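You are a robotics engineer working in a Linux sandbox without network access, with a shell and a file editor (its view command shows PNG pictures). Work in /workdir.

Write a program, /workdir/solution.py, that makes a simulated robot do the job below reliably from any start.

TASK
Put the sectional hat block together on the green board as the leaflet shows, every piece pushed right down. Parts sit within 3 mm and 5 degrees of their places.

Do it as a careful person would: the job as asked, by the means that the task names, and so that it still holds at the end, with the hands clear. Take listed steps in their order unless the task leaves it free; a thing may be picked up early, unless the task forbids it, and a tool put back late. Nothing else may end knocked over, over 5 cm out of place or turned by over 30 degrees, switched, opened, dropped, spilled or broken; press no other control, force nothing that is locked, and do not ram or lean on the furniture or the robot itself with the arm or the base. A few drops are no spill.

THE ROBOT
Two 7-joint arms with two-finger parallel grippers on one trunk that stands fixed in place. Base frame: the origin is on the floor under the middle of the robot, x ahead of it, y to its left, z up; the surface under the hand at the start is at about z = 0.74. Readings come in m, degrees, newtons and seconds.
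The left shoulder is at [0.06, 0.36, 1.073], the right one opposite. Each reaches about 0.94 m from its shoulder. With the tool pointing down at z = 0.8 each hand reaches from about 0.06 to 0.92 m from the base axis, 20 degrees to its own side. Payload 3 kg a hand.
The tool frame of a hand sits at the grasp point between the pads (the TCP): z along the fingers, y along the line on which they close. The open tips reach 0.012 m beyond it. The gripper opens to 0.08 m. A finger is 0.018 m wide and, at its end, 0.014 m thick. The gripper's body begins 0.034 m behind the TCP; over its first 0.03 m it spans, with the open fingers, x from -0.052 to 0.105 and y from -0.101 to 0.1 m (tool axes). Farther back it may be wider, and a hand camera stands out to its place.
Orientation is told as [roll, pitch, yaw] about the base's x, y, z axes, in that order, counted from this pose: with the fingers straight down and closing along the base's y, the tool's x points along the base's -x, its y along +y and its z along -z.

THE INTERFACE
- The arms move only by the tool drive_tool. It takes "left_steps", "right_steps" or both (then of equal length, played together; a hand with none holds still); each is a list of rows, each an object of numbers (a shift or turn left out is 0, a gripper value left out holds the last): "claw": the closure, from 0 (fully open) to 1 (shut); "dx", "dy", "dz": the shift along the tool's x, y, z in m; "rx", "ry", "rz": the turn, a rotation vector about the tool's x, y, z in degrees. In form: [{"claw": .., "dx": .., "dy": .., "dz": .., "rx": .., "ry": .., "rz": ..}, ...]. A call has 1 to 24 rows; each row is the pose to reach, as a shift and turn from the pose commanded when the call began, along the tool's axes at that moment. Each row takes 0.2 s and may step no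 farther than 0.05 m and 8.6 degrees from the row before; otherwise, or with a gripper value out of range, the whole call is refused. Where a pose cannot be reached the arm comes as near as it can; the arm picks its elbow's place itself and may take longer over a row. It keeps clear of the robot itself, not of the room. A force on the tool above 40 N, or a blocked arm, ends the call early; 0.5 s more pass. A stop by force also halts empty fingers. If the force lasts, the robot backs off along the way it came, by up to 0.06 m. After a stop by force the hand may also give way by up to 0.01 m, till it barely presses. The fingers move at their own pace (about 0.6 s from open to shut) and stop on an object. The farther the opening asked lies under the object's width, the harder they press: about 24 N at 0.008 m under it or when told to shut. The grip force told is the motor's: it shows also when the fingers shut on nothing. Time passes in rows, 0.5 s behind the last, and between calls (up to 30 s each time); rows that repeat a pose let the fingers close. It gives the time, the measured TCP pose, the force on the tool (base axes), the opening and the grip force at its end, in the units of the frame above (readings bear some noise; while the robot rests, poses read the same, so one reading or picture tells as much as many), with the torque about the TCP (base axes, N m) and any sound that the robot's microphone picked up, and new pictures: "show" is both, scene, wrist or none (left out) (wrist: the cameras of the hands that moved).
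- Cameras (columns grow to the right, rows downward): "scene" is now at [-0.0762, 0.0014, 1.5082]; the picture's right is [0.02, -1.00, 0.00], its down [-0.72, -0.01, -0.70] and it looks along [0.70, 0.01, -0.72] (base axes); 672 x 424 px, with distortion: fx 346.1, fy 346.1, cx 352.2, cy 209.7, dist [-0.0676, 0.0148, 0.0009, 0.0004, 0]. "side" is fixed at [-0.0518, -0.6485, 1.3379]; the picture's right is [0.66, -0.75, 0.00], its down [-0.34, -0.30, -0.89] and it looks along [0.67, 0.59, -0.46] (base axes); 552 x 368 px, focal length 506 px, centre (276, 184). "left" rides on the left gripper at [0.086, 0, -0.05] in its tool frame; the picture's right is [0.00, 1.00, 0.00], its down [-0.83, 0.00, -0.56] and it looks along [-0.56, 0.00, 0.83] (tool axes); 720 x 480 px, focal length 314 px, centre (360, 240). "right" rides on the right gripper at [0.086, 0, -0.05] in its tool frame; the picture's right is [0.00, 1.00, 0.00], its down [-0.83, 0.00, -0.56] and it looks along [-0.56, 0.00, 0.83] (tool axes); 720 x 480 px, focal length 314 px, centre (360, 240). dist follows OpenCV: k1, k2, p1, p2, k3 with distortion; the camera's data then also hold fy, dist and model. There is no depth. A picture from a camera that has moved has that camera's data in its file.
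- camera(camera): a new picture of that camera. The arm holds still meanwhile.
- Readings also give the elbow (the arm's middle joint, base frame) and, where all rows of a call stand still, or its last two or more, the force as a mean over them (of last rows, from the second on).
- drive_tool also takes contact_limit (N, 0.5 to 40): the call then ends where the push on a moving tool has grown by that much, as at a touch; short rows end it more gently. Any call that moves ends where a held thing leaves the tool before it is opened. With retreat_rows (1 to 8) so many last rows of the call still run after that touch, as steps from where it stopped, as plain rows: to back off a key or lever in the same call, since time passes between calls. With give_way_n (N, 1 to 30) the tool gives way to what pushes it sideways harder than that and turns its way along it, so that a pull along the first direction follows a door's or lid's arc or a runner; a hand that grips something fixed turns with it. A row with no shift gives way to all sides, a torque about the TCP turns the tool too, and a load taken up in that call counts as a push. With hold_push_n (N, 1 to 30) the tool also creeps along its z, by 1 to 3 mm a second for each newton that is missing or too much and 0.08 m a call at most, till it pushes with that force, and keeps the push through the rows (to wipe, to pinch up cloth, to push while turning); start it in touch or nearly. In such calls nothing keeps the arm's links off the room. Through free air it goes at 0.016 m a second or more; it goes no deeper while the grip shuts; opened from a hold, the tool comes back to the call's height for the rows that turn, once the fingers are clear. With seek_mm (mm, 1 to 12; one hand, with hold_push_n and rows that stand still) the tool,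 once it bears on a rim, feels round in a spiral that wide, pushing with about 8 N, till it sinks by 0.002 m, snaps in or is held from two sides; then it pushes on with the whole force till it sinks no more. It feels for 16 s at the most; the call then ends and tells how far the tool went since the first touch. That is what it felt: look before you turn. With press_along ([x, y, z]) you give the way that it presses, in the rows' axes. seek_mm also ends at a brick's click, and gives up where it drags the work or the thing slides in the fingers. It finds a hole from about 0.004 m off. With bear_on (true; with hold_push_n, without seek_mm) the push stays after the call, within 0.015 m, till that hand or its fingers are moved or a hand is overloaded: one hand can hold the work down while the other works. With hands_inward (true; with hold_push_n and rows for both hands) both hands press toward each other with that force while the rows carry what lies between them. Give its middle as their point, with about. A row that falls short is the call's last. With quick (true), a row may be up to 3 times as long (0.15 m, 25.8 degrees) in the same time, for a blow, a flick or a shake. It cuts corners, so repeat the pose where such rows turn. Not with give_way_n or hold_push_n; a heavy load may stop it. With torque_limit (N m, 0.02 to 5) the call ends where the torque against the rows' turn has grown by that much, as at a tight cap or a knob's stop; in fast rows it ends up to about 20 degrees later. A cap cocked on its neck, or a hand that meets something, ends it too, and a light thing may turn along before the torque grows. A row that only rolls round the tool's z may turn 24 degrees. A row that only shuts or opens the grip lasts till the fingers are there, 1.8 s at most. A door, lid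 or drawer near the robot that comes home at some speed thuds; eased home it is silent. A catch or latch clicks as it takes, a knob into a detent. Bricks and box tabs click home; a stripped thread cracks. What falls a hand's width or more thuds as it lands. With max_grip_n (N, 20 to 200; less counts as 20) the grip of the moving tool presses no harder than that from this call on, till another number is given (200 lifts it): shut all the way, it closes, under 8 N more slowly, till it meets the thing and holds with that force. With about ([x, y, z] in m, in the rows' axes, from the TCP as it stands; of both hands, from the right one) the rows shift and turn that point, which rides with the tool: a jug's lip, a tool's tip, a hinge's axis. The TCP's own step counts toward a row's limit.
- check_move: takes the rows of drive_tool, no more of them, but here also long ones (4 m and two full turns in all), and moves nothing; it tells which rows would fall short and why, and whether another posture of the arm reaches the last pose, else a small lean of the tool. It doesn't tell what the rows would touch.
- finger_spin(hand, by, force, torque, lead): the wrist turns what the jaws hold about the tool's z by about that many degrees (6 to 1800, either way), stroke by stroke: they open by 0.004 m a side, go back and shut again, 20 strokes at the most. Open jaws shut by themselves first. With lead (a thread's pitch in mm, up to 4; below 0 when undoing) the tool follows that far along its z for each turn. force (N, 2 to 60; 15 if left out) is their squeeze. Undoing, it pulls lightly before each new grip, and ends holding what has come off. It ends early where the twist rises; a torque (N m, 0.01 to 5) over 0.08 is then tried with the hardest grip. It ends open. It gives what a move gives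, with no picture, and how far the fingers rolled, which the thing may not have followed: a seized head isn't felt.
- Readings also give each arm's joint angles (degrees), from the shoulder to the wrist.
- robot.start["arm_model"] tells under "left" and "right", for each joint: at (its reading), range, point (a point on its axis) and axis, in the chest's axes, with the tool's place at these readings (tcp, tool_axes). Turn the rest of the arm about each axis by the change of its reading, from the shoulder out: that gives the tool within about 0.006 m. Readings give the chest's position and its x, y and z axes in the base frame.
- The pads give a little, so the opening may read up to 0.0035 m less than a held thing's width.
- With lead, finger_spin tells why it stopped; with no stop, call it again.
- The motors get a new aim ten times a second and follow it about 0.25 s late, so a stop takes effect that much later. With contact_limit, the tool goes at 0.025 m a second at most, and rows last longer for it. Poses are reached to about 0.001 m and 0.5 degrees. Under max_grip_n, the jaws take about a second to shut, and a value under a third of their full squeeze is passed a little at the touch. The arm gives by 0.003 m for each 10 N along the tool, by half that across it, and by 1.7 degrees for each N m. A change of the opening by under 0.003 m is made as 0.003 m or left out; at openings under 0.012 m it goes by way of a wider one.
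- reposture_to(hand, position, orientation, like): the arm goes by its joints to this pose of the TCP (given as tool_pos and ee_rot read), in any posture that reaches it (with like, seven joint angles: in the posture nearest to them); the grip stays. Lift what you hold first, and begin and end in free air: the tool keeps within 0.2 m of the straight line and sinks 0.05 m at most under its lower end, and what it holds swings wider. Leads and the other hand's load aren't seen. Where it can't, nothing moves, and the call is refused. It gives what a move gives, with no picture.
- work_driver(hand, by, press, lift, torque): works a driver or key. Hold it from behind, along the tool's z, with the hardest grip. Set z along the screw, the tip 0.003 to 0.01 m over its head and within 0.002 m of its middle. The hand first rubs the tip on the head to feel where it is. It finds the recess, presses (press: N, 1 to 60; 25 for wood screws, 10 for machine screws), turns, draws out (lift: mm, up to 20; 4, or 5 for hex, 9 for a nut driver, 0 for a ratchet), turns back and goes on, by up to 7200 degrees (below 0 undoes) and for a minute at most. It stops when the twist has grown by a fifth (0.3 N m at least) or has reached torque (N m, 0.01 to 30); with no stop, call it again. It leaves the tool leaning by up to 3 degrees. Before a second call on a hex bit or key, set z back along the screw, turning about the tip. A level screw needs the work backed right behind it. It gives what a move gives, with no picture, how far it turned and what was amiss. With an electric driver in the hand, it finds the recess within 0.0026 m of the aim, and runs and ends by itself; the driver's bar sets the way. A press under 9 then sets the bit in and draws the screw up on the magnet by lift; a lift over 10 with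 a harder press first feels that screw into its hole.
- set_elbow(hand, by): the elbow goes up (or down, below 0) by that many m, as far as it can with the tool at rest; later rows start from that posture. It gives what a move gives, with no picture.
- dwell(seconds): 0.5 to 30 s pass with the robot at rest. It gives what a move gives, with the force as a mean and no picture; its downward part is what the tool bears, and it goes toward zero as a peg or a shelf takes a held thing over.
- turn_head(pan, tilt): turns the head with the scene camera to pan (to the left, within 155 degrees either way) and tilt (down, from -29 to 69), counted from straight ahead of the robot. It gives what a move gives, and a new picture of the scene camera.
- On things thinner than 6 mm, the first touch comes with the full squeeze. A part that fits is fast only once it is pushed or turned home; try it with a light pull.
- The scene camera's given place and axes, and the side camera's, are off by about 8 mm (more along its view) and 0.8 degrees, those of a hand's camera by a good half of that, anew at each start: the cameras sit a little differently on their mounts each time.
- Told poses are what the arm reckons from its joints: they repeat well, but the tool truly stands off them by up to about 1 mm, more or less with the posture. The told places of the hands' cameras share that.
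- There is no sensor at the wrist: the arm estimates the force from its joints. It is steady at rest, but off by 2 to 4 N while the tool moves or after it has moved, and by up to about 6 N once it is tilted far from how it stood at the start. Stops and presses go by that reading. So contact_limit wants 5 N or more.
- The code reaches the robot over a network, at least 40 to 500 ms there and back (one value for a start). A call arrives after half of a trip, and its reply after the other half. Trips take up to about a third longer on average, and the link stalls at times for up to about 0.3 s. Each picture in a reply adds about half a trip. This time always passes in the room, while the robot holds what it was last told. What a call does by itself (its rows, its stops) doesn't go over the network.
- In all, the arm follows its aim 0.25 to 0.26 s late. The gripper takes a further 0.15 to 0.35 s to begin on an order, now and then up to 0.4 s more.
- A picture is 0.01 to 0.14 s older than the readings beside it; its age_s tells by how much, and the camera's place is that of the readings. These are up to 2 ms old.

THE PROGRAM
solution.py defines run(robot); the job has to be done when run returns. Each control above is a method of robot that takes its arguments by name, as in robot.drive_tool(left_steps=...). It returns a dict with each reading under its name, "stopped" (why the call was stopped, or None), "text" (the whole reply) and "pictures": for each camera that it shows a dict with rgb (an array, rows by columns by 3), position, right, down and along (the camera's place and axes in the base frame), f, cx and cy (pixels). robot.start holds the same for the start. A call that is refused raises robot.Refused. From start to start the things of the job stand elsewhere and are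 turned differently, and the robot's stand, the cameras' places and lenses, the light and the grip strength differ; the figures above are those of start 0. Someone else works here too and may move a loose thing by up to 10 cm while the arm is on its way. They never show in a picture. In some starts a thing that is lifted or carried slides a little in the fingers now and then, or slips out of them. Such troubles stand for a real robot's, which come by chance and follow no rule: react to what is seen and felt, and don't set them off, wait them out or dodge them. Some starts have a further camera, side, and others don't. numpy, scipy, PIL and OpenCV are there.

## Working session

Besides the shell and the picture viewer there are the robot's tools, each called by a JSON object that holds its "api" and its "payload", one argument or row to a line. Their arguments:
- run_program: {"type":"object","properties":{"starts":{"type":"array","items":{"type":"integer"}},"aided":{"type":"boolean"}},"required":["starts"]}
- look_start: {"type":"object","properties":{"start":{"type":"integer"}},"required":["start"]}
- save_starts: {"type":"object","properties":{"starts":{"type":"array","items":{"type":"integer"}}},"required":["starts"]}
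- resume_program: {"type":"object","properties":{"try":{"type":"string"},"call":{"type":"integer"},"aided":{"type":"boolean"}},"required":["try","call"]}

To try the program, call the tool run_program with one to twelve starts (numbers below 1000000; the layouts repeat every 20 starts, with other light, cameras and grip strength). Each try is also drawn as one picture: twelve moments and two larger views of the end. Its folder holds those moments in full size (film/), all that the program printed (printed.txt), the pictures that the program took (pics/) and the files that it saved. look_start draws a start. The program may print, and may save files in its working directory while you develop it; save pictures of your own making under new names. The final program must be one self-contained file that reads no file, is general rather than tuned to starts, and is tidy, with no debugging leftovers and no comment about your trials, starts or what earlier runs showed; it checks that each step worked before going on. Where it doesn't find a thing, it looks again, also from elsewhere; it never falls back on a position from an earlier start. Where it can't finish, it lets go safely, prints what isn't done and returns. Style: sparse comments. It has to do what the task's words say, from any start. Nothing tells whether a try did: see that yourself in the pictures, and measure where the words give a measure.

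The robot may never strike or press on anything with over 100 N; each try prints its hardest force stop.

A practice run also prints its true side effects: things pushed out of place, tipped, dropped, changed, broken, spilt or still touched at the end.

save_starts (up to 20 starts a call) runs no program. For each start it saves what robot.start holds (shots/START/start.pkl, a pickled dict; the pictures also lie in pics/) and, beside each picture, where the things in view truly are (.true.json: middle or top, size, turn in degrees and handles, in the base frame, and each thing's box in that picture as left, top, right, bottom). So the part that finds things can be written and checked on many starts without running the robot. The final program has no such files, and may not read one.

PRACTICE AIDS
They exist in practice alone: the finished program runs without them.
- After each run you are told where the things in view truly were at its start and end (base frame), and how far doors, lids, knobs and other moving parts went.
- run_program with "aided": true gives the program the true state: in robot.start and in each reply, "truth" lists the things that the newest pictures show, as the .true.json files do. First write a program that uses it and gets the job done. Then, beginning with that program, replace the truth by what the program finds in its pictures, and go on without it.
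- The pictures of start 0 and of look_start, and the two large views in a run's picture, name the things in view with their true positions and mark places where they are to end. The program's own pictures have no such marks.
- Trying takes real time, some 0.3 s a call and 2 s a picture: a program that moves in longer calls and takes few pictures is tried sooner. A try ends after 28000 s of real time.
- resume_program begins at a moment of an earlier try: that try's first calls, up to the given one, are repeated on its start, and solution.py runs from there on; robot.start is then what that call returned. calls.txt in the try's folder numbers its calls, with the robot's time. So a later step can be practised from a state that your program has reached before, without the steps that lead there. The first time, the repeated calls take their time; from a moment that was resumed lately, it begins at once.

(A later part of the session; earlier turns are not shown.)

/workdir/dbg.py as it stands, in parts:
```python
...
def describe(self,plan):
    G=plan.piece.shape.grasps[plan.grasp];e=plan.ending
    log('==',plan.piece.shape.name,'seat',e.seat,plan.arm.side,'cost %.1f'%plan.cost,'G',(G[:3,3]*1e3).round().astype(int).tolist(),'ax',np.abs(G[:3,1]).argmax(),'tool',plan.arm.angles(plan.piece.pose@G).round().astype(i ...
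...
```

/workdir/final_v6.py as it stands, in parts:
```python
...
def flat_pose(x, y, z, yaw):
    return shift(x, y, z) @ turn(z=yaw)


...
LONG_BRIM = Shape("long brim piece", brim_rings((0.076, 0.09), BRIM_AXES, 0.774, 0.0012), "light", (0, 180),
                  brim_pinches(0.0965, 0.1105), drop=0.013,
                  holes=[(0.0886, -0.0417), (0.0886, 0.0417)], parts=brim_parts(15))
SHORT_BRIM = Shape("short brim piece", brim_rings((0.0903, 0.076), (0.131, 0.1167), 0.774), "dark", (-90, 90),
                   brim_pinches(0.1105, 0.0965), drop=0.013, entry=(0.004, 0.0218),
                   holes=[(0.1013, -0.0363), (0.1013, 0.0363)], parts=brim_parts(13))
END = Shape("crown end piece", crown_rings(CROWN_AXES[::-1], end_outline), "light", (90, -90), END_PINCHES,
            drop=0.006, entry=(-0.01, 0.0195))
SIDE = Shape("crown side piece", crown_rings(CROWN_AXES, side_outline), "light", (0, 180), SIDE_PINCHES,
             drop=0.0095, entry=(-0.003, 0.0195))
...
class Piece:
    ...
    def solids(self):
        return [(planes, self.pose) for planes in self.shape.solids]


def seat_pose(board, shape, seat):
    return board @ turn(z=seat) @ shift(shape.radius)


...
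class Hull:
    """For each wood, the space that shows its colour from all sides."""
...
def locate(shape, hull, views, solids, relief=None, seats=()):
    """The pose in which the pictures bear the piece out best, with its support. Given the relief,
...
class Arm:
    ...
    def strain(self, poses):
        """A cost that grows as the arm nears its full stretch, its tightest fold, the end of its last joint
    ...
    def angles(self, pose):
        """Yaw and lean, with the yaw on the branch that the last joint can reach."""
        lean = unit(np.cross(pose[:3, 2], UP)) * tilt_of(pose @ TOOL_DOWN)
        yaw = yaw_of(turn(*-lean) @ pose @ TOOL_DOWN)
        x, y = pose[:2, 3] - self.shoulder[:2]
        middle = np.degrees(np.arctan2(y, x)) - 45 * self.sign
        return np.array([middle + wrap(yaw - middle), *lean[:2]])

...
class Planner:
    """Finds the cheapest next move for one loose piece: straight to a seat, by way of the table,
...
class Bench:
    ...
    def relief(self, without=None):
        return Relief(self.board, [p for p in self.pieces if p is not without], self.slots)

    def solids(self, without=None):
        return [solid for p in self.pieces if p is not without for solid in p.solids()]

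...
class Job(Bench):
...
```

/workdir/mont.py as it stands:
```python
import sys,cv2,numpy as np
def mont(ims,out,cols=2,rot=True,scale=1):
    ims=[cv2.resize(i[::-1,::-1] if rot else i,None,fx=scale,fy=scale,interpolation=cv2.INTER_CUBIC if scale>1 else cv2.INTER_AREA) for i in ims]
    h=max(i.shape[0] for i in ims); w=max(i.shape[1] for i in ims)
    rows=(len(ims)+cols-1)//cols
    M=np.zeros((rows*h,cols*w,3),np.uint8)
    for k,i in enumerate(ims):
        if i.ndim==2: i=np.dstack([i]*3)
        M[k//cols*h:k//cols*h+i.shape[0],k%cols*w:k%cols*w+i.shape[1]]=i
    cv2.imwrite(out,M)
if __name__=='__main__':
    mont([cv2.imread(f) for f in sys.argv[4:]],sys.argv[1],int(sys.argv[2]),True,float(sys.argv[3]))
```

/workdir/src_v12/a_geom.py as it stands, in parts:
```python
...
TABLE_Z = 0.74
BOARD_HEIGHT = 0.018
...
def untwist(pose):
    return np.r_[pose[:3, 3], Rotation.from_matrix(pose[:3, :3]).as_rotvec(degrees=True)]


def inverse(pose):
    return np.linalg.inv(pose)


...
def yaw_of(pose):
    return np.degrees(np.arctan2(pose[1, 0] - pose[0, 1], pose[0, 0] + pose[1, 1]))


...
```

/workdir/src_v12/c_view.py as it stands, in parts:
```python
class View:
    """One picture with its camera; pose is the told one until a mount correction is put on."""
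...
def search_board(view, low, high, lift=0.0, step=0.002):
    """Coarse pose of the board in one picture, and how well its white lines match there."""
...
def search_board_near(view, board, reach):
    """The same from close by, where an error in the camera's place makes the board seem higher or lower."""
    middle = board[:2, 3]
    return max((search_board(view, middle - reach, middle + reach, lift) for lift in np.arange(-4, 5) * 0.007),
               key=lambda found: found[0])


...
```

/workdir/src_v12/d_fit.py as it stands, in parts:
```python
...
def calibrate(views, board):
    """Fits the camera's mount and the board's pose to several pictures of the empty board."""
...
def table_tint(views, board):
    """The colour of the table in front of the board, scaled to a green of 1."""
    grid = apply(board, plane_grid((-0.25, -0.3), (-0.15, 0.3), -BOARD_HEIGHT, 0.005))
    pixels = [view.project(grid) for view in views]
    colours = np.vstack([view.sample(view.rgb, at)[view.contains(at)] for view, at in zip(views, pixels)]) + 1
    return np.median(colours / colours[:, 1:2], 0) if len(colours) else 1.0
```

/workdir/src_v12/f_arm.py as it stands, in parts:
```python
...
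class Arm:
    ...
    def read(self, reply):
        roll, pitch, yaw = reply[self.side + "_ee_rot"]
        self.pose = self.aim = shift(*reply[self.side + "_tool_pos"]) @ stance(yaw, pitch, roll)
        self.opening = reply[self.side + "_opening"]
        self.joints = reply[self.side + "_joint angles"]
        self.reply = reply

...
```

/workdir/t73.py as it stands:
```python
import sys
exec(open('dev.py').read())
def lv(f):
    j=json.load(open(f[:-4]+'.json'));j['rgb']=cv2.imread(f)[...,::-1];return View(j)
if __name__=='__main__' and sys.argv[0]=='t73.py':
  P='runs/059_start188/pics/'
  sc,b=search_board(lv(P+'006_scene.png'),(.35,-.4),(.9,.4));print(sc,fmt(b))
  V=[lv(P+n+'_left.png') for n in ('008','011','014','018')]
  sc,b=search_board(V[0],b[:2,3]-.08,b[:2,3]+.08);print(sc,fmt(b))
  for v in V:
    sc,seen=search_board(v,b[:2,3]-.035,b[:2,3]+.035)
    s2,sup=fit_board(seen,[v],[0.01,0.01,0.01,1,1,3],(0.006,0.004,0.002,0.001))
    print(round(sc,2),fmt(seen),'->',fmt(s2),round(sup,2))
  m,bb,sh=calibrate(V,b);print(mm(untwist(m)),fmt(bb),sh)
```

View /workdir/runs/066_start232/film.png

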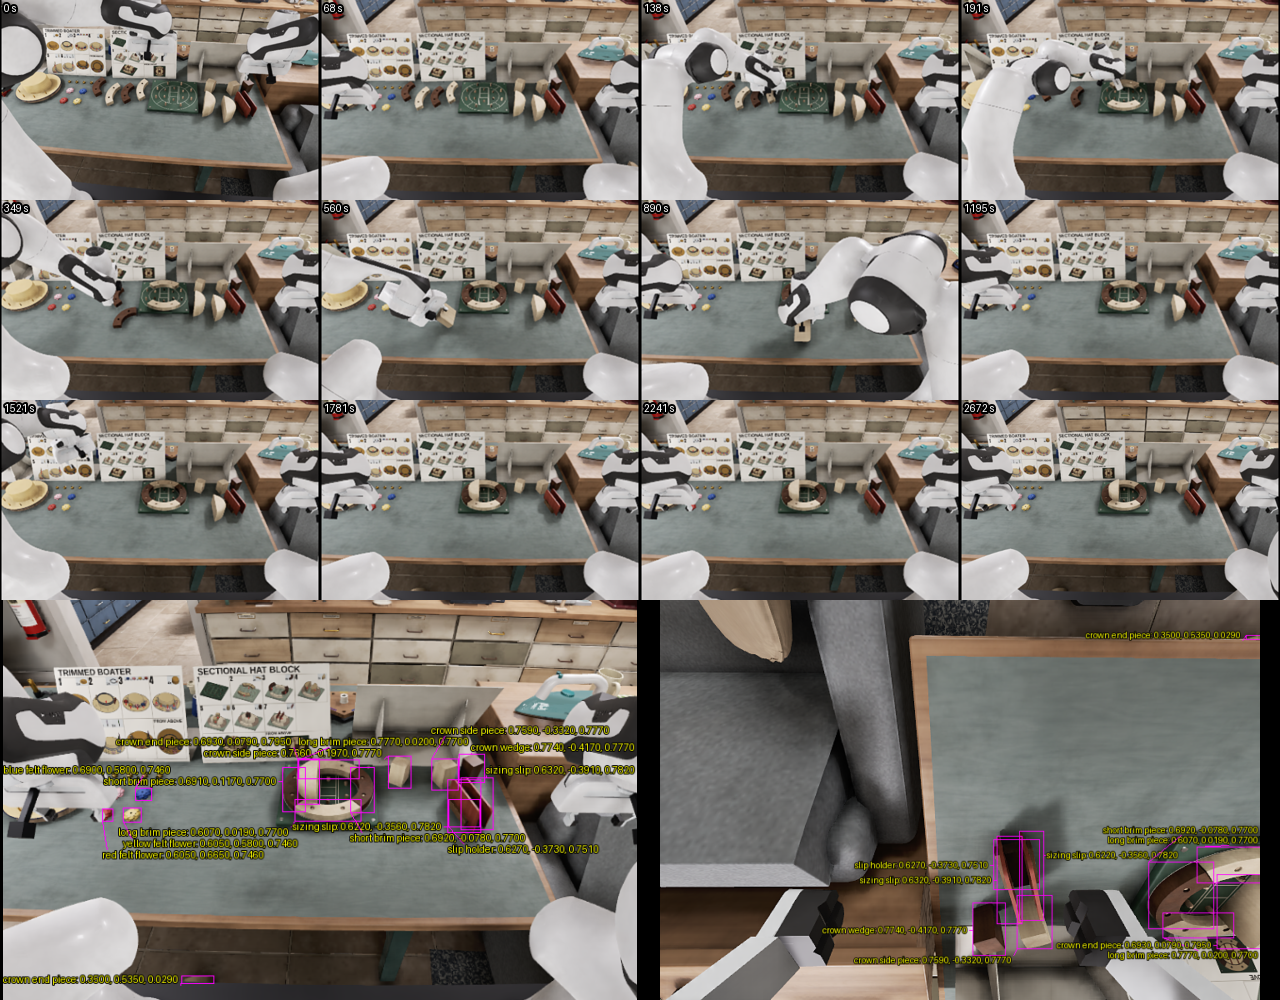

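```bash
cd /workdir; cat > picmap.py <<'E'
import glob,sys,json
import numpy as np
exec(open('t73.py').read().split("if __name__")[0])
R_=sys.argv[1];lo,hi=int(sys.argv[2]),int(sys.argv[3])
C=[l.split() for l in open(R_+'/calls.txt')]
cam_=[(int(c[0]),c[1]) for c in C if c[-1] in('camera','turn_head')]
F=sorted([f for f in glob.glob(R_+'/pics/*.png') if '/000_' not in f],key=lambda f:int(f.split('/')[-1].split('_')[0]))
cam=np.eye(4);cam[:3,3]=[.086,0,-.05];cam[:3,:3]=np.column_stack([[0,1,0],[-.8275,0,-.5615],[-.5615,0,.8275]])
for c,f in zip(cam_,F):
    if lo<=c[0]<=hi:
        j=json.load(open(f[:-4]+'.json'));T=np.eye(4);T[:3,:3]=np.column_stack([j['right'],j['down'],j['along']]);T[:3,3]=j['position']
        t=T@inverse(cam);print(c,f.split('/')[-1],(t[:3,3]*1e3).round().astype(int).tolist(),'z',t[:3,2].round(2).tolist())
E
python picmap.py runs/066_start232 100 480
```

```text
(100, '203.5') 122_left.png [778, 30, 906] z [0.11, -0.14, -0.98]
(103, '211.2') 125_left.png [730, 502, 867] z [0.0, 0.0, -1.0]
(105, '213.0') 128_left.png [731, 504, 792] z [0.0, 0.01, -1.0]
(110, '219.3') 133_left.png [731, 504, 756] z [0.0, 0.0, -1.0]
(121, '244.8') 146_left.png [509, 207, 979] z [-0.12, -0.12, -0.99]
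(123, '248.9') 148_left.png [558, 159, 967] z [-0.37, 0.21, -0.9]
(125, '252.3') 151_left.png [483, 125, 968] z [0.08, 0.42, -0.91]
(127, '255.5') 153_left.png [443, 181, 973] z [0.33, 0.09, -0.94]
(129, '259.9') 155_left.png [451, 272, 960] z [0.17, -0.3, -0.94]
(131, '295.2') 158_left.png [547, 253, 895] z [-0.03, -0.08, -1.0]
(133, '297.7') 160_left.png [570, 247, 893] z [-0.15, -0.07, -0.99]
(135, '302.3') 162_left.png [561, 209, 893] z [-0.11, 0.13, -0.98]
(137, '305.2') 164_left.png [529, 204, 893] z [0.06, 0.16, -0.99]
(139, '308.2') 166_left.png [521, 231, 896] z [0.09, 0.02, -1.0]
(142, '315.1') 170_left.png [486, 234, 886] z [0.42, -0.0, -0.91]
(147, '353.8') 176_left.png [681, 311, 866] z [-0.0, 0.0, -1.0]
(149, '355.6') 178_left.png [681, 307, 790] z [-0.0, 0.0, -1.0]
(154, '362.3') 183_left.png [681, 306, 755] z [-0.0, 0.0, -1.0]
(157, '366.8') 186_left.png [681, 133, 814] z [-0.01, 0.0, -1.0]
(169, '384.6') 199_left.png [656, 125, 901] z [0.17, 0.02, -0.98]
(176, '401.1') 207_right.png [542, 235, 867] z [0.08, -0.07, -0.99]
(178, '402.8') 209_right.png [542, 234, 793] z [0.08, -0.07, -0.99]
(183, '409.3') 214_right.png [542, 235, 762] z [0.08, -0.06, -1.0]
(187, '419.2') 219_right.png [691, -94, 823] z [-0.1, 0.0, -1.0]
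(189, '420.4') 221_right.png [686, -95, 824] z [-0.07, 0.01, -1.0]
(200, '436.2') 233_right.png [724, -92, 901] z [-0.17, 0.01, -0.99]
(203, '439.3') 236_right.png [616, -178, 918] z [0.01, 0.0, -1.0]
(205, '441.1') 238_right.png [615, -179, 843] z [0.0, 0.0, -1.0]
(210, '448.4') 243_right.png [615, -179, 792] z [0.0, -0.0, -1.0]
(214, '455.3') 247_right.png [677, -90, 980] z [-0.12, 0.12, -0.98]
(216, '458.9') 250_right.png [695, -59, 977] z [-0.22, -0.13, -0.97]
(218, '462.2') 252_right.png [651, -6, 968] z [0.07, -0.41, -0.91]
(220, '465.4') 254_right.png [611, -64, 973] z [0.33, -0.08, -0.94]
(222, '469.7') 256_right.png [619, -155, 961] z [0.17, 0.3, -0.94]
(225, '505.2') 260_right.png [605, -166, 905] z [0.22, -0.0, -0.98]
(227, '506.9') 262_right.png [606, -167, 830] z [0.22, -0.0, -0.98]
(232, '512.9') 267_right.png [606, -167, 791] z [0.22, -0.0, -0.97]
(236, '522.9') 271_right.png [436, -21, 867] z [-0.19, 0.72, -0.67]
(242, '535.5') 278_left.png [393, 64, 912] z [0.19, -0.73, -0.66]
(247, '543.0') 283_left.png [403, 23, 872] z [0.2, -0.73, -0.66]
(253, '553.4') 289_left.png [403, 23, 872] z [0.2, -0.72, -0.66]
(268, '585.9') 306_left.png [428, 476, 979] z [-0.13, -0.12, -0.99]
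(270, '589.5') 309_left.png [477, 427, 967] z [-0.36, 0.21, -0.91]
(272, '592.9') 311_left.png [401, 392, 968] z [0.08, 0.42, -0.91]
(275, '597.2') 314_left.png [399, 455, 980] z [0.15, 0.09, -0.98]
(277, '601.1') 316_left.png [369, 541, 960] z [0.17, -0.3, -0.94]
(279, '609.6') 318_left.png [508, 454, 979] z [-0.12, -0.12, -0.98]
(281, '613.2') 320_left.png [557, 406, 967] z [-0.36, 0.21, -0.91]
(283, '616.6') 322_left.png [482, 370, 967] z [0.07, 0.42, -0.91]
(285, '619.3') 324_left.png [448, 415, 973] z [0.29, 0.17, -0.94]
(287, '623.3') 327_left.png [449, 519, 960] z [0.17, -0.3, -0.94]
(289, '658.2') 330_left.png [692, 379, 920] z [-0.03, -0.08, -1.0]
(291, '661.3') 332_left.png [717, 365, 919] z [-0.17, -0.03, -0.99]
(293, '664.4') 334_left.png [705, 336, 919] z [-0.11, 0.13, -0.99]
(295, '667.3') 336_left.png [673, 331, 918] z [0.06, 0.17, -0.98]
(297, '670.3') 338_left.png [665, 357, 920] z [0.08, 0.01, -1.0]
(300, '677.0') 341_left.png [631, 360, 911] z [0.42, 0.0, -0.91]
(303, '711.3') 345_left.png [685, 359, 921] z [-0.12, 0.38, -0.92]
(305, '713.1') 347_left.png [684, 359, 847] z [-0.13, 0.39, -0.91]
(310, '720.1') 352_left.png [686, 359, 803] z [-0.13, 0.39, -0.91]
(319, '736.0') 361_left.png [489, 84, 980] z [-0.12, -0.12, -0.99]
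(321, '739.8') 363_left.png [538, 36, 968] z [-0.36, 0.21, -0.91]
(323, '743.2') 365_left.png [464, 2, 968] z [0.07, 0.42, -0.91]
(325, '746.4') 367_left.png [424, 58, 973] z [0.33, 0.09, -0.94]
(327, '750.8') 370_left.png [431, 150, 960] z [0.17, -0.3, -0.94]
(329, '784.9') 372_left.png [406, 62, 913] z [-0.06, -0.05, -1.0]
(331, '787.1') 374_left.png [422, 55, 911] z [-0.17, -0.03, -0.98]
(334, '791.3') 378_left.png [410, 25, 910] z [-0.11, 0.13, -0.98]
(336, '796.2') 380_left.png [379, 20, 910] z [0.06, 0.17, -0.98]
(338, '799.2') 382_left.png [371, 48, 913] z [0.09, 0.02, -1.0]
(343, '810.8') 387_left.png [336, 50, 904] z [0.42, -0.0, -0.91]
(349, '854.0') 394_right.png [389, 78, 908] z [0.01, -0.32, -0.95]
(351, '855.8') 396_right.png [390, 78, 833] z [0.01, -0.32, -0.95]
(356, '861.7') 401_right.png [390, 78, 790] z [0.0, -0.32, -0.95]
(373, '887.4') 418_right.png [471, 21, 819] z [-0.0, 0.0, -1.0]
(381, '903.9') 427_left.png [463, 34, 978] z [-0.13, -0.11, -0.99]
(383, '907.5') 429_left.png [513, -14, 966] z [-0.36, 0.21, -0.91]
(385, '910.9') 431_left.png [439, -49, 968] z [0.07, 0.41, -0.91]
(387, '914.0') 433_left.png [400, 8, 974] z [0.33, 0.09, -0.94]
(389, '918.4') 435_left.png [407, 99, 960] z [0.17, -0.3, -0.94]
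(391, '952.5') 438_left.png [479, 34, 914] z [-0.06, -0.06, -1.0]
(393, '954.3') 440_left.png [494, 34, 911] z [-0.16, -0.07, -0.98]
(396, '959.1') 443_left.png [484, -4, 911] z [-0.11, 0.13, -0.98]
(398, '962.1') 445_left.png [453, -9, 911] z [0.06, 0.17, -0.98]
(400, '965.1') 447_left.png [444, 19, 914] z [0.09, 0.02, -1.0]
(404, '976.9') 451_left.png [409, 22, 903] z [0.42, 0.0, -0.91]
(408, '1014.6') 456_left.png [434, 22, 901] z [0.42, 0.0, -0.91]
(410, '1016.3') 458_left.png [432, 22, 827] z [0.42, 0.0, -0.91]
(415, '1022.5') 463_left.png [432, 22, 788] z [0.41, 0.01, -0.91]
(432, '1054.6') 480_left.png [716, 33, 971] z [-0.15, -0.09, -0.98]
(434, '1058.6') 482_left.png [704, -3, 968] z [-0.09, 0.15, -0.99]
(437, '1062.8') 485_left.png [663, -28, 960] z [0.17, 0.3, -0.94]
(440, '1069.6') 489_left.png [458, 11, 979] z [-0.15, -0.09, -0.98]
(442, '1072.8') 491_left.png [503, -34, 968] z [-0.36, 0.21, -0.91]
(445, '1077.4') 494_left.png [428, -69, 967] z [0.07, 0.42, -0.91]
(447, '1080.6') 496_left.png [388, -12, 973] z [0.33, 0.09, -0.94]
(449, '1084.9') 498_left.png [396, 80, 960] z [0.17, -0.29, -0.94]
(451, '1110.9') 500_left.png [504, 34, 980] z [-0.12, -0.12, -0.99]
(453, '1115.1') 502_left.png [553, -14, 967] z [-0.36, 0.21, -0.91]
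(455, '1118.5') 504_left.png [479, -48, 967] z [0.08, 0.41, -0.91]
(457, '1121.7') 506_left.png [439, 8, 974] z [0.33, 0.09, -0.94]
(459, '1126.0') 509_left.png [446, 99, 960] z [0.17, -0.3, -0.94]
(462, '1154.4') 512_right.png [502, -202, 980] z [-0.12, 0.12, -0.99]
(464, '1157.9') 514_right.png [551, -152, 968] z [-0.36, -0.21, -0.91]
(466, '1161.3') 516_right.png [477, -118, 968] z [0.07, -0.41, -0.91]
(468, '1164.5') 518_right.png [437, -176, 974] z [0.33, -0.08, -0.94]
(470, '1168.8') 520_right.png [445, -267, 960] z [0.17, 0.29, -0.94]
(473, '1198.1') 524_left.png [507, 244, 980] z [-0.12, -0.12, -0.98]
(476, '1203.5') 527_left.png [555, 196, 967] z [-0.37, 0.21, -0.91]
(478, '1206.8') 529_left.png [480, 161, 968] z [0.08, 0.42, -0.91]
(480, '1210.0') 531_left.png [441, 218, 973] z [0.33, 0.08, -0.94]
```

```bash
cd /workdir && P=runs/066_start232/pics; python mont.py tmp/m.png 4 0.6 $P/133_left.png $P/146_left.png $P/243_right.png $P/250_right.png $P/267_right.png $P/283_left.png $P/289_left.png $P/330_left.png $P/352_left.png $P/372_left.png $P/401_right.png $P/418_right.png $P/438_left.png $P/458_left.png $P/463_left.png $P/489_left.png; sed -n '110,121p;253,268p;310,319p;356,381p;415,432p' runs/066_start232/calls.txt | awk '{printf "%s %s %s; ", $1,$2,$4}'
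```

```text
110 219.3 camera; 111 220.7 drive_tool; 112 224.8 drive_tool; 113 226.9 dwell; 114 230.5 drive_tool; 115 232.6 dwell; 116 234.8 drive_tool; 117 236.9 dwell; 118 238.1 drive_tool; 119 240.3 drive_tool; 120 244.7 drive_tool; 121 244.8 camera; 253 553.4 camera; 254 558.0 drive_tool; 255 559.9 set_elbow; 256 563.7 drive_tool; 257 567.5 drive_tool; 258 568.8 set_elbow; 259 571.6 drive_tool; 260 573.5 reposture_to; 261 575.5 reposture_to; 262 577.3 reposture_to; 263 578.5 reposture_to; 264 579.8 reposture_to; 265 581.0 reposture_to; 266 583.3 drive_tool; 267 585.9 drive_tool; 268 585.9 camera; 310 720.1 camera; 311 721.6 drive_tool; 312 723.6 drive_tool; 313 725.4 drive_tool; 314 727.1 drive_tool; 315 729.2 dwell; 316 730.2 drive_tool; 317 733.1 drive_tool; 318 735.9 drive_tool; 319 736.0 camera; 356 861.7 camera; 357 863.1 drive_tool; 358 865.5 drive_tool; 359 866.6 set_elbow; 360 869.0 drive_tool; 361 870.5 drive_tool; 362 871.4 set_elbow; 363 872.8 drive_tool; 364 873.8 set_elbow; 365 874.9 drive_tool; 366 875.8 set_elbow; 367 877.0 drive_tool; 368 878.3 set_elbow; 369 879.6 drive_tool; 370 883.0 drive_tool; 371 886.2 drive_tool; 372 887.2 set_elbow; 373 887.4 camera; 374 888.5 drive_tool; 375 890.1 drive_tool; 376 891.3 drive_tool; 377 893.1 drive_tool; 378 897.9 drive_tool; 379 899.5 set_elbow; 380 903.8 drive_tool; 381 903.9 camera; 415 1022.5 camera; 416 1024.8 drive_tool; 417 1027.7 drive_tool; 418 1028.5 set_elbow; 419 1030.1 drive_tool; 420 1032.2 dwell; 421 1034.8 drive_tool; 422 1038.3 drive_tool; 423 1039.5 drive_tool; 424 1040.3 drive_tool; 425 1041.1 drive_tool; 426 1041.9 drive_tool; 427 1042.7 drive_tool; 428 1043.4 drive_tool; 429 1044.2 drive_tool; 430 1049.2 reposture_to; 431 1054.5 drive_tool; 432 1054.6 camera; 
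```

View /workdir/tmp/m.png

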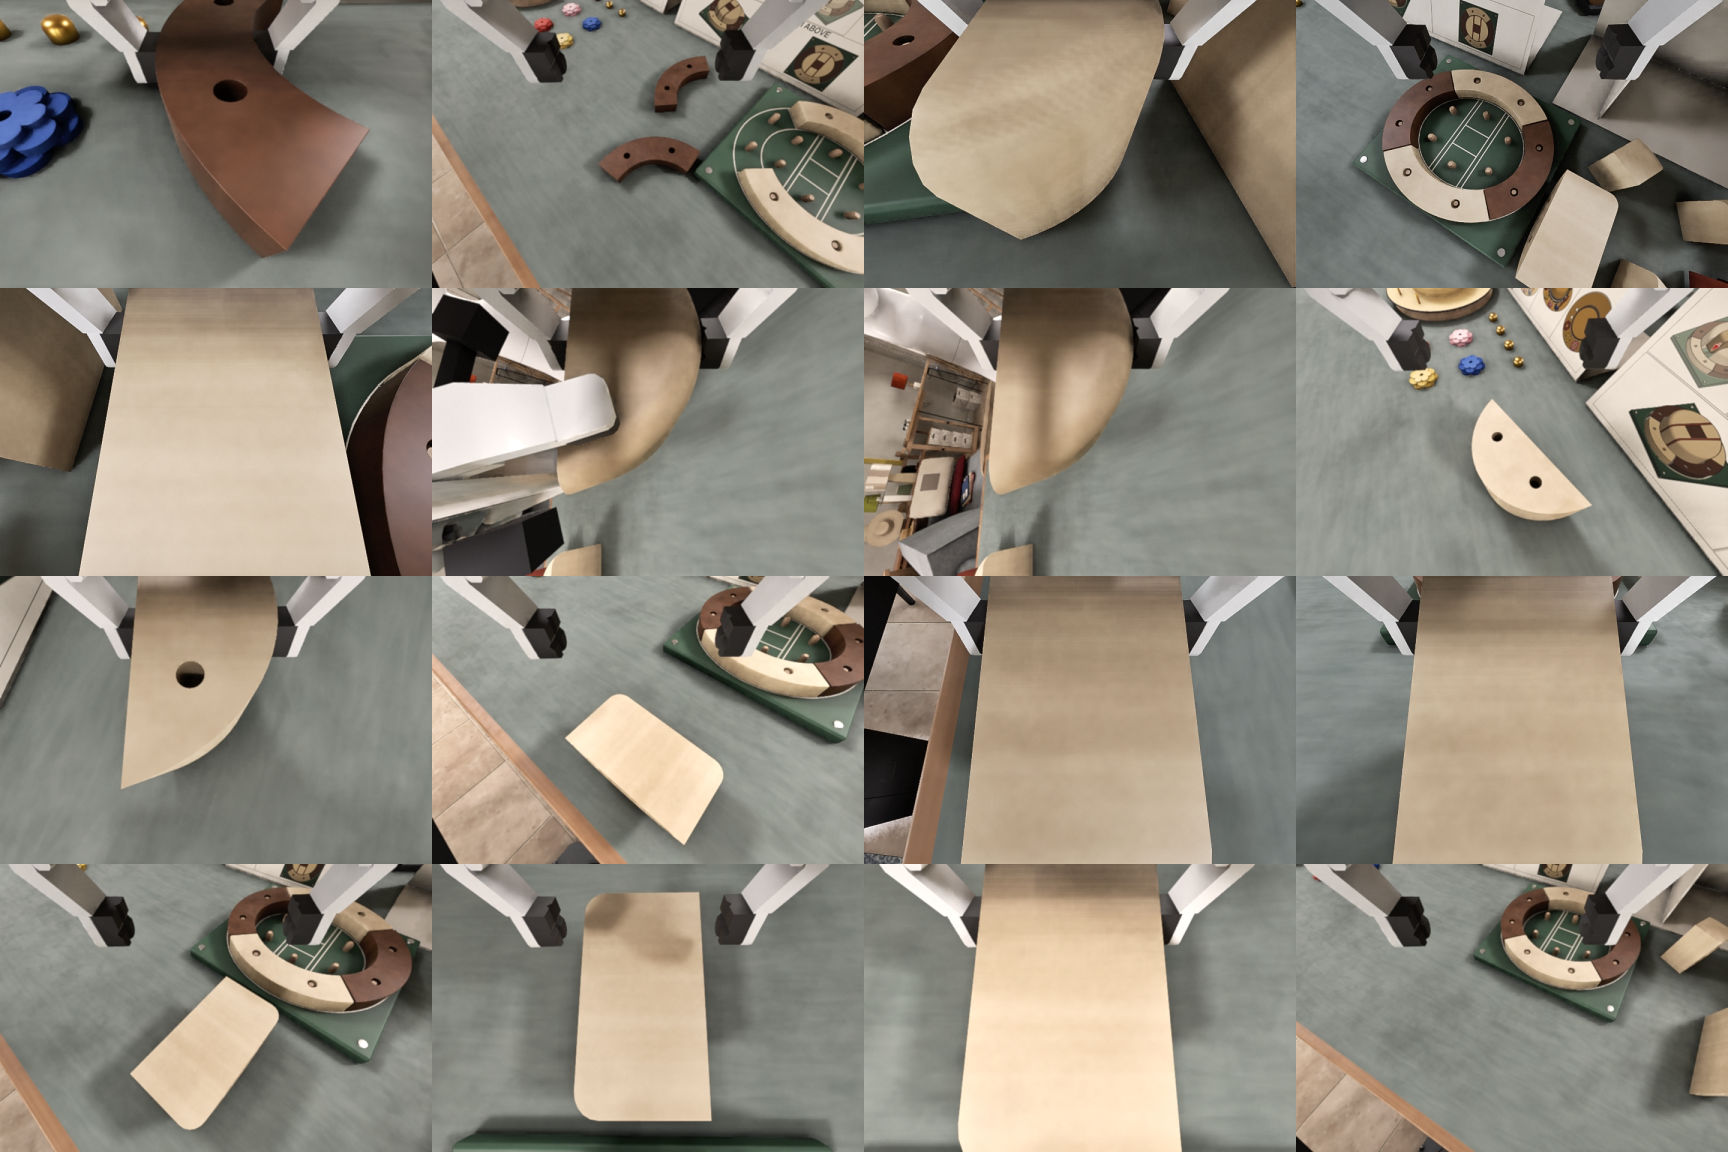

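```bash
cd /workdir && cat > solution.py <<'E'
def run(robot):
    s=robot.start
    print({k:s[k] for k in s if k.startswith('left') and 'pic' not in k}, s.get('stopped'), s.get('text','')[:600])
    for i in range(3):
        r=robot.camera(camera='scene')
        r=robot.camera(camera='left')
        r=robot.dwell(seconds=0.5); print(r['left_opening'],r['left_gripper_force'],r['text'][-200:])
E
```

```text
(no output)
```

{"api": "resume_program", "payload": {
  "try": "066_start232",
  "call": 419
}}

```text
start 232: the program ran to its end; ended at 1037 s after 9 calls; force stops 2, the hardest at 40 N; side effects: none; picture: runs/067_start232/film.png
truly, at the start (base frame, m): long brim piece middle [0.727, 0.216, 0.752], turned 0.0 degrees; short brim piece middle [0.69, 0.3, 0.752], turned 90.0 degrees; crown end piece middle [0.616, -0.178, 0.777], turned -98.0 degrees; crown side piece middle [0.766, -0.197, 0.777], turned -120.0 degrees; sizing slip middle [0.622, -0.356, 0.782], turned -73.0 degrees; long brim piece middle [0.675, 0.386, 0.752], turned -4.0 degrees; short brim piece middle [0.731, 0.49, 0.752], turned 94.0 degrees; crown end piece middle [0.587, -0.281, 0.777], turned -92.0 degrees; crown side piece middle [0.759, -0.332, 0.777], turned -64.0 degrees; sizing slip middle [0.632, -0.391, 0.782], turned -73.0 degrees; crown wedge middle [0.774, -0.417, 0.777], turned 118.0 degrees; slip holder middle [0.627, -0.373, 0.751], turned -73.0 degrees; leaflet middle [0.926, -0.27, 0.873], turned 90.0 degrees; leaflet middle [0.941, 0.228, 0.873], turned -87.0 degrees
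truly, at the end (base frame, m): long brim piece middle [0.607, 0.019, 0.77], turned 90.0 degrees; short brim piece middle [0.691, 0.117, 0.77], turned 90.0 degrees; crown end piece middle [0.576, 0.28, 0.777], turned 9.0 degrees; crown side piece middle [0.766, -0.197, 0.777], turned -120.0 degrees; sizing slip middle [0.622, -0.356, 0.782], turned -73.0 degrees; long brim piece middle [0.777, 0.02, 0.77], turned -90.0 degrees; short brim piece middle [0.692, -0.078, 0.77], turned -90.0 degrees; crown end piece middle [0.587, -0.282, 0.777], turned -92.0 degrees; crown side piece middle [0.759, -0.332, 0.777], turned -64.0 degrees; sizing slip middle [0.632, -0.391, 0.782], turned -73.0 degrees; crown wedge middle [0.774, -0.417, 0.777], turned 118.0 degrees; slip holder middle [0.627, -0.373, 0.751], turned -73.0 degrees
{'left_tool_pos': [0.4081, 0.0093, 0.8708], 'left_ee_rot': [49.5, 16.4, -164.3], 'left_force': [1.7, 1.2, 1.1], 'left_ft_torque': [0.04, 0.2, -0.08], 'left_opening': 0.0, 'left_gripper_force': 31.7, 'left_joint angles': [-41.6, -77.7, 102.6, 153.4, 150.3, 68.3, -205.6], 'left_elbow': [-0.12, 0.0919, 1.123], "left joints allow a turn about the tool's z of": [0.0, -360.0]} None time_s: 1033.1
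left_tool_pos: [0.4081, 0.0093, 0.8708]
left_ee_rot: [49.5, 16.4, -164.3]
left_force: [1.7, 1.2, 1.1]
left_ft_torque: [0.04, 0.2, -0.08]
left_opening: 0.0
left_gripper_force: 31.7
left_joint angles: [-41.6, -77.7, 102.6, 153.4, 150.3, 68.3, -205.6]
left_elbow: [-0.12, 0.0919, 1.123]
right_tool_pos: [0.3589, -0.4798, 1.0199]
right_ee_rot: [0.1, 0.0, 0.0]
right_force: [1.2, -1.5, 1.9]
right_ft_torque: [0.24, 0.08, 0.09]
right_opening: 0.0795
right_gripper_force: 0.0
right_joint angles: [-1.6, -40.5, -20.8, 161.6, -15.7, 58.0, -9.2]
right_elbow: [-0.0869, -0.3849, 1.3631]
left join
0.0 32.1 lbow: [-0.0869, -0.3849, 1.3631]
chest position: [-0.0, 0.0002, 1.0731]
chest axes: [[1.0, 0.0, 0.0], [0.0, 1.0, 0.0], [0.0, 0.0, 1.0]]
head pan, tilt: [0.1, 45.9]
stops so far: 2, the hardest at 40 N
0.0 31.5 lbow: [-0.0869, -0.3849, 1.3631]
chest position: [-0.0, 0.0002, 1.0731]
chest axes: [[1.0, 0.0, 0.0], [0.0, 1.0, 0.0], [0.0, 0.0, 1.0]]
head pan, tilt: [0.1, 45.9]
stops so far: 2, the hardest at 40 N
0.0 31.8 lbow: [-0.0869, -0.3849, 1.3631]
chest position: [-0.0, 0.0002, 1.0731]
chest axes: [[1.0, 0.0, 0.0], [0.0, 1.0, 0.0], [0.0, 0.0, 1.0]]
head pan, tilt: [0.1, 45.9]
stops so far: 2, the hardest at 40 N
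```

View /workdir/runs/067_start232/film.png

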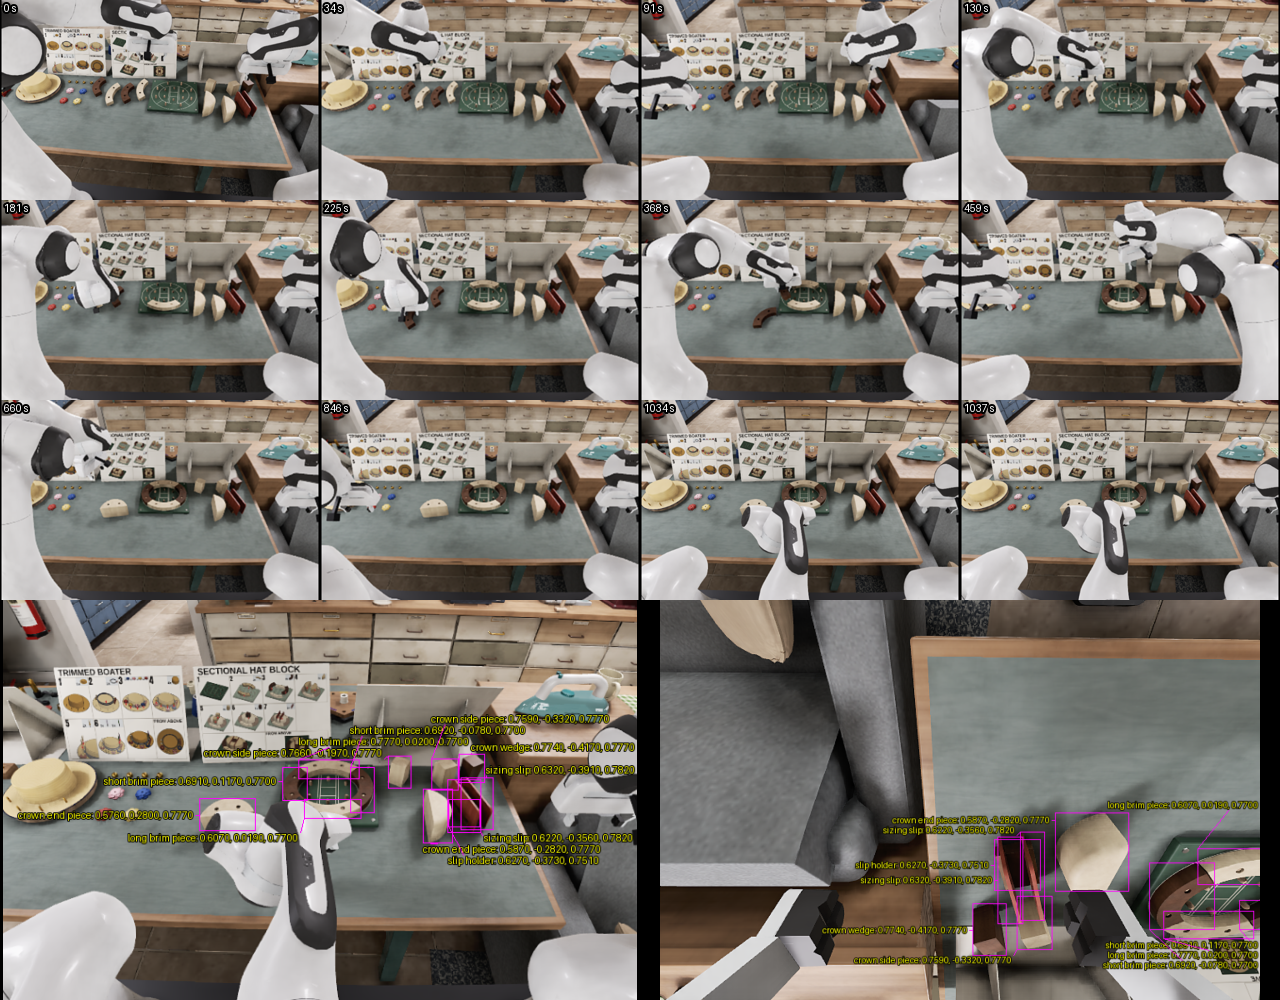

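{"api": "resume_program", "payload": {
  "try": "066_start232",
  "call": 429
}}

```text
start 232: the program ran to its end; ended at 1060 s after 9 calls; force stops 0; side effects: none; picture: runs/068_start232/film.png
truly, at the start (base frame, m): long brim piece middle [0.727, 0.216, 0.752], turned 0.0 degrees; short brim piece middle [0.69, 0.3, 0.752], turned 90.0 degrees; crown end piece middle [0.616, -0.178, 0.777], turned -98.0 degrees; crown side piece middle [0.766, -0.197, 0.777], turned -120.0 degrees; sizing slip middle [0.622, -0.356, 0.782], turned -73.0 degrees; long brim piece middle [0.675, 0.386, 0.752], turned -4.0 degrees; short brim piece middle [0.731, 0.49, 0.752], turned 94.0 degrees; crown end piece middle [0.587, -0.281, 0.777], turned -92.0 degrees; crown side piece middle [0.759, -0.332, 0.777], turned -64.0 degrees; sizing slip middle [0.632, -0.391, 0.782], turned -73.0 degrees; crown wedge middle [0.774, -0.417, 0.777], turned 118.0 degrees; slip holder middle [0.627, -0.373, 0.751], turned -73.0 degrees; leaflet middle [0.926, -0.27, 0.873], turned 90.0 degrees; leaflet middle [0.941, 0.228, 0.873], turned -87.0 degrees
truly, at the end (base frame, m): long brim piece middle [0.607, 0.019, 0.77], turned 90.0 degrees; short brim piece middle [0.691, 0.117, 0.77], turned 90.0 degrees; crown end piece middle [0.576, 0.28, 0.777], turned 9.0 degrees; crown side piece middle [0.766, -0.197, 0.777], turned -120.0 degrees; sizing slip middle [0.622, -0.356, 0.782], turned -73.0 degrees; long brim piece middle [0.777, 0.02, 0.77], turned -90.0 degrees; short brim piece middle [0.692, -0.078, 0.77], turned -90.0 degrees; crown end piece middle [0.587, -0.282, 0.777], turned -92.0 degrees; crown side piece middle [0.759, -0.332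, 0.777], turned -64.0 degrees; sizing slip middle [0.632, -0.391, 0.782], turned -73.0 degrees; crown wedge middle [0.774, -0.417, 0.777], turned 118.0 degrees; slip holder middle [0.627, -0.373, 0.751], turned -73.0 degrees
{'left_tool_pos': [0.2385, 0.4005, 1.5053], 'left_ee_rot': [29.8, -21.1, -158.3], 'left_force': [-1.8, 0.8, 0.0], 'left_ft_torque': [-0.12, -0.09, 0.24], 'left_opening': 0.0, 'left_gripper_force': 31.7, 'left_joint angles': [-158.1, -49.3, 38.0, 65.9, -37.9, 177.5, 33.3], 'left_elbow': [0.262, 0.3329, 1.328], "left joints allow a turn about the tool's z of": [240.0, -90.0]} None time_s: 1056.2
left_tool_pos: [0.2385, 0.4005, 1.5053]
left_ee_rot: [29.8, -21.1, -158.3]
left_force: [-1.8, 0.8, 0.0]
left_ft_torque: [-0.12, -0.09, 0.24]
left_opening: 0.0
left_gripper_force: 31.7
left_joint angles: [-158.1, -49.3, 38.0, 65.9, -37.9, 177.5, 33.3]
left_elbow: [0.262, 0.3329, 1.328]
right_tool_pos: [0.3595, -0.4796, 1.0196]
right_ee_rot: [0.1, 0.0, 0.0]
right_force: [-1.2, -1.7, 0.6]
right_ft_torque: [0.14, -0.2, 0.12]
right_opening: 0.0795
right_gripper_force: 0.0
right_joint angles: [-1.6, -40.4, -20.8, 161.6, -15.6, 57.9, -9.2]
right_elbow: [-0.0869, -0.3849, 1.3641]
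left j
0.0 31.4 lbow: [-0.0869, -0.3849, 1.3641]
chest position: [-0.0, 0.0002, 1.0731]
chest axes: [[1.0, 0.0, 0.0], [0.0, 1.0, 0.0], [0.0, 0.0, 1.0]]
head pan, tilt: [0.1, 45.9]
stops so far: 2, the hardest at 40 N
0.0 31.6 lbow: [-0.0869, -0.3849, 1.3641]
chest position: [-0.0, 0.0002, 1.0731]
chest axes: [[1.0, 0.0, 0.0], [0.0, 1.0, 0.0], [0.0, 0.0, 1.0]]
head pan, tilt: [0.1, 45.9]
stops so far: 2, the hardest at 40 N
0.0 31.7 lbow: [-0.0869, -0.3849, 1.3641]
chest position: [-0.0, 0.0002, 1.0731]
chest axes: [[1.0, 0.0, 0.0], [0.0, 1.0, 0.0], [0.0, 0.0, 1.0]]
head pan, tilt: [0.1, 45.9]
stops so far: 2, the hardest at 40 N
```

```bash
cd /workdir && cp final_v6.py solution.py && cat > t80.py <<'E'
exec(open('t73.py').read().split("if __name__")[0])
class Rob: pass
P='runs/066_start232/pics/'
r=Rob();r.start=pickle.load(open('shots/12/start.pkl','rb'));job=Job(r)
b=flat_pose(.692,.02,.758,0);job.board=b
for a in job.arms: a.board=b
L,Rr=job.arms
job.pieces=[Piece(sh,seat_pose(b,sh,s),s) for sh in (LONG_BRIM,SHORT_BRIM) for s in sh.seats]
job.pieces+=[Piece(END,flat_pose(.587,-.281,.74,-92)),Piece(SIDE,flat_pose(.766,-.197,.74,-30)),Piece(SIDE,flat_pose(.759,-.332,.74,26))]
for n,a in (('463_left',L),('401_right',Rr),('418_right',Rr),('352_left',L),('289_left',L),('267_right',Rr)):
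    t=lv(P+n+'.png').told@inverse(a.camera);print(n,(t[:3,3]*1e3).round(),a.angles(t).round(),a.strain(t).round(2))
V=[lv(P+n+'_left.png') for n in ('438','440','443','445','447','451')]
hull=Hull(V,b,np.array([.34,-.11]),np.array([.6,.15]))
pose,sup=locate(END,hull,V,job.solids(),job.relief());print(fmt(pose),sup,pose[:3,:3].round(2))
pc=Piece(END,pose);job.pieces.append(pc);pickle.dump(pose,open('tmp/p232.pkl','wb'))
for seat in END.seats:
    plan=Planner(job.arms,b,job.relief(pc),pc).plan(seat);job.describe(plan)
    if plan.air is not None:
        t=plan.air@END.grasps[plan.grasp];print('  meet',(t[:3,3]*1e3).round(),plan.arm.angles(t).round(),plan.arm.strain(t),'taker',plan.ending.arm.side)
E
python t80.py
```

```text
463_left [432.  23. 788.] [-179.    1.  -24.] 0.0
401_right [390.  79. 790.] [ 90. -19.  -0.] 0.0
418_right [472.  21. 819.] [0. 0. 0.] 0.0
352_left [685. 359. 803.] [-72.  23.   7.] 0.0
289_left [403.  24. 872.] [-180.  -47.  -13.] 0.06
267_right [ 605. -167.  791.] [180.  -0. -13.] 0.0
(461.8 60.2 768.2) yaw -87.9 tilt 2.2 87.8 0.3523086700882684 [[ 0.03  1.    0.01]
 [-0.04  0.01 -1.  ]
 [-1.    0.02  0.04]]
== crown end piece seat 90 right cost 44.9 G [-19, 30, 37] ax 2 tool [0, -2, 23] skew 0 AIR (436.1 -27.9 828.1) yaw 92.2 tilt -0.0 45.0 from (461.8 60.2 768.2) yaw -87.9 tilt 2.2 87.8
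  meet [406. -16. 868.] [172.  43. -25.] 0.0 taker left
== crown end piece seat -90 left cost 44.8 G [-19, 30, 37] ax 2 tool [0, -2, 23] skew 0 AIR (403.9 27.9 828.1) yaw -87.8 tilt -0.0 45.0 from (461.8 60.2 768.2) yaw -87.9 tilt 2.2 87.8
  meet [434.  16. 868.] [ -8. -43.  25.] 0.0 taker right
```

```bash
cd /workdir && ls runs/066_start232/pics | grep png | sort -n | head -30 | tr '\n' ' '; cat >> t80.py <<'E'
print('calibrated')
sc,bb=search_board(lv(P+'006_scene.png'),(.35,-.4),(.9,.4))
F=sorted([f for f in glob.glob(P+'*_left.png') if '/000_' not in f],key=lambda f:int(f.split('/')[-1].split('_')[0]))
V=[lv(f) for f in F[:4]]
sc,bb=search_board_near(V[0],bb,0.08);bb=flat_pose(*bb[:2,3],TABLE_Z+BOARD_HEIGHT,yaw_of(bb))
m,bb,sh=calibrate(V,bb);bal=table_tint(V,bb);print(mm(untwist(m)),fmt(bb),sh)
def lv2(f):
    j=json.load(open(f[:-4]+'.json'));j['rgb']=cv2.imread(f)[...,::-1];return View(j,m,bal)
V=[lv2(P+n+'_left.png') for n in ('438','440','443','445','447','451')]
job.pieces.remove(pc)
hull=Hull(V,bb,np.array([.34,-.11]),np.array([.6,.15]))
pose,sup=locate(END,hull,V,job.solids(),job.relief());print(fmt(pose),sup,pose[:3,:3].round(2))
pc=Piece(END,pose);job.pieces.append(pc);pickle.dump(pose,open('tmp/p232.pkl','wb'))
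for seat in END.seats:
    plan=Planner(job.arms,b,job.relief(pc),pc).plan(seat);job.describe(plan)
    if plan.air is not None:
        t=plan.air@END.grasps[plan.grasp];print('  meet',(t[:3,3]*1e3).round(),plan.arm.angles(t).round(),plan.arm.strain(t),'taker',plan.ending.arm.side)
E
python t80.py | sed -n '/calibrated/,$p'
```

```text
000_left.png 000_right.png 000_scene.png 000_side.png 006_scene.png 009_left.png 011_left.png 014_left.png 017_left.png 020_left.png 022_left.png 025_left.png 027_left.png 030_left.png 032_left.png 037_right.png 039_right.png 042_right.png 045_right.png 048_right.png 050_right.png 053_right.png 055_right.png 058_right.png 060_right.png 067_left.png 069_left.png 075_left.png 080_left.png 093_left.png calibrated
[-3.4, 0.5, 0.8, -0.1, 0.3, 0.1] (691.5 19.4 757.9) yaw 0.4 tilt 0.0 0.0 0.9915014
(464.6 59.0 769.1) yaw -84.0 tilt 8.0 89.6 0.46267233195073115 [[ 0.09  1.    0.02]
 [ 0.    0.02 -1.  ]
 [-1.    0.09  0.  ]]
== crown end piece seat 90 right cost 44.7 G [-19, 30, 37] ax 2 tool [1, 0, 19] skew 0 AIR (436.1 -27.9 828.1) yaw 92.2 tilt -0.0 45.0 from (464.6 59.0 769.1) yaw -84.0 tilt 8.0 89.6
  meet [406. -16. 868.] [172.  43. -25.] 0.0 taker left
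== crown end piece seat -90 left cost 44.6 G [-19, 30, 37] ax 2 tool [1, 0, 19] skew 0 AIR (403.9 27.9 828.1) yaw -87.8 tilt -0.0 45.0 from (464.6 59.0 769.1) yaw -84.0 tilt 8.0 89.6
  meet [434.  16. 868.] [ -8. -43.  25.] 0.0 taker right
```

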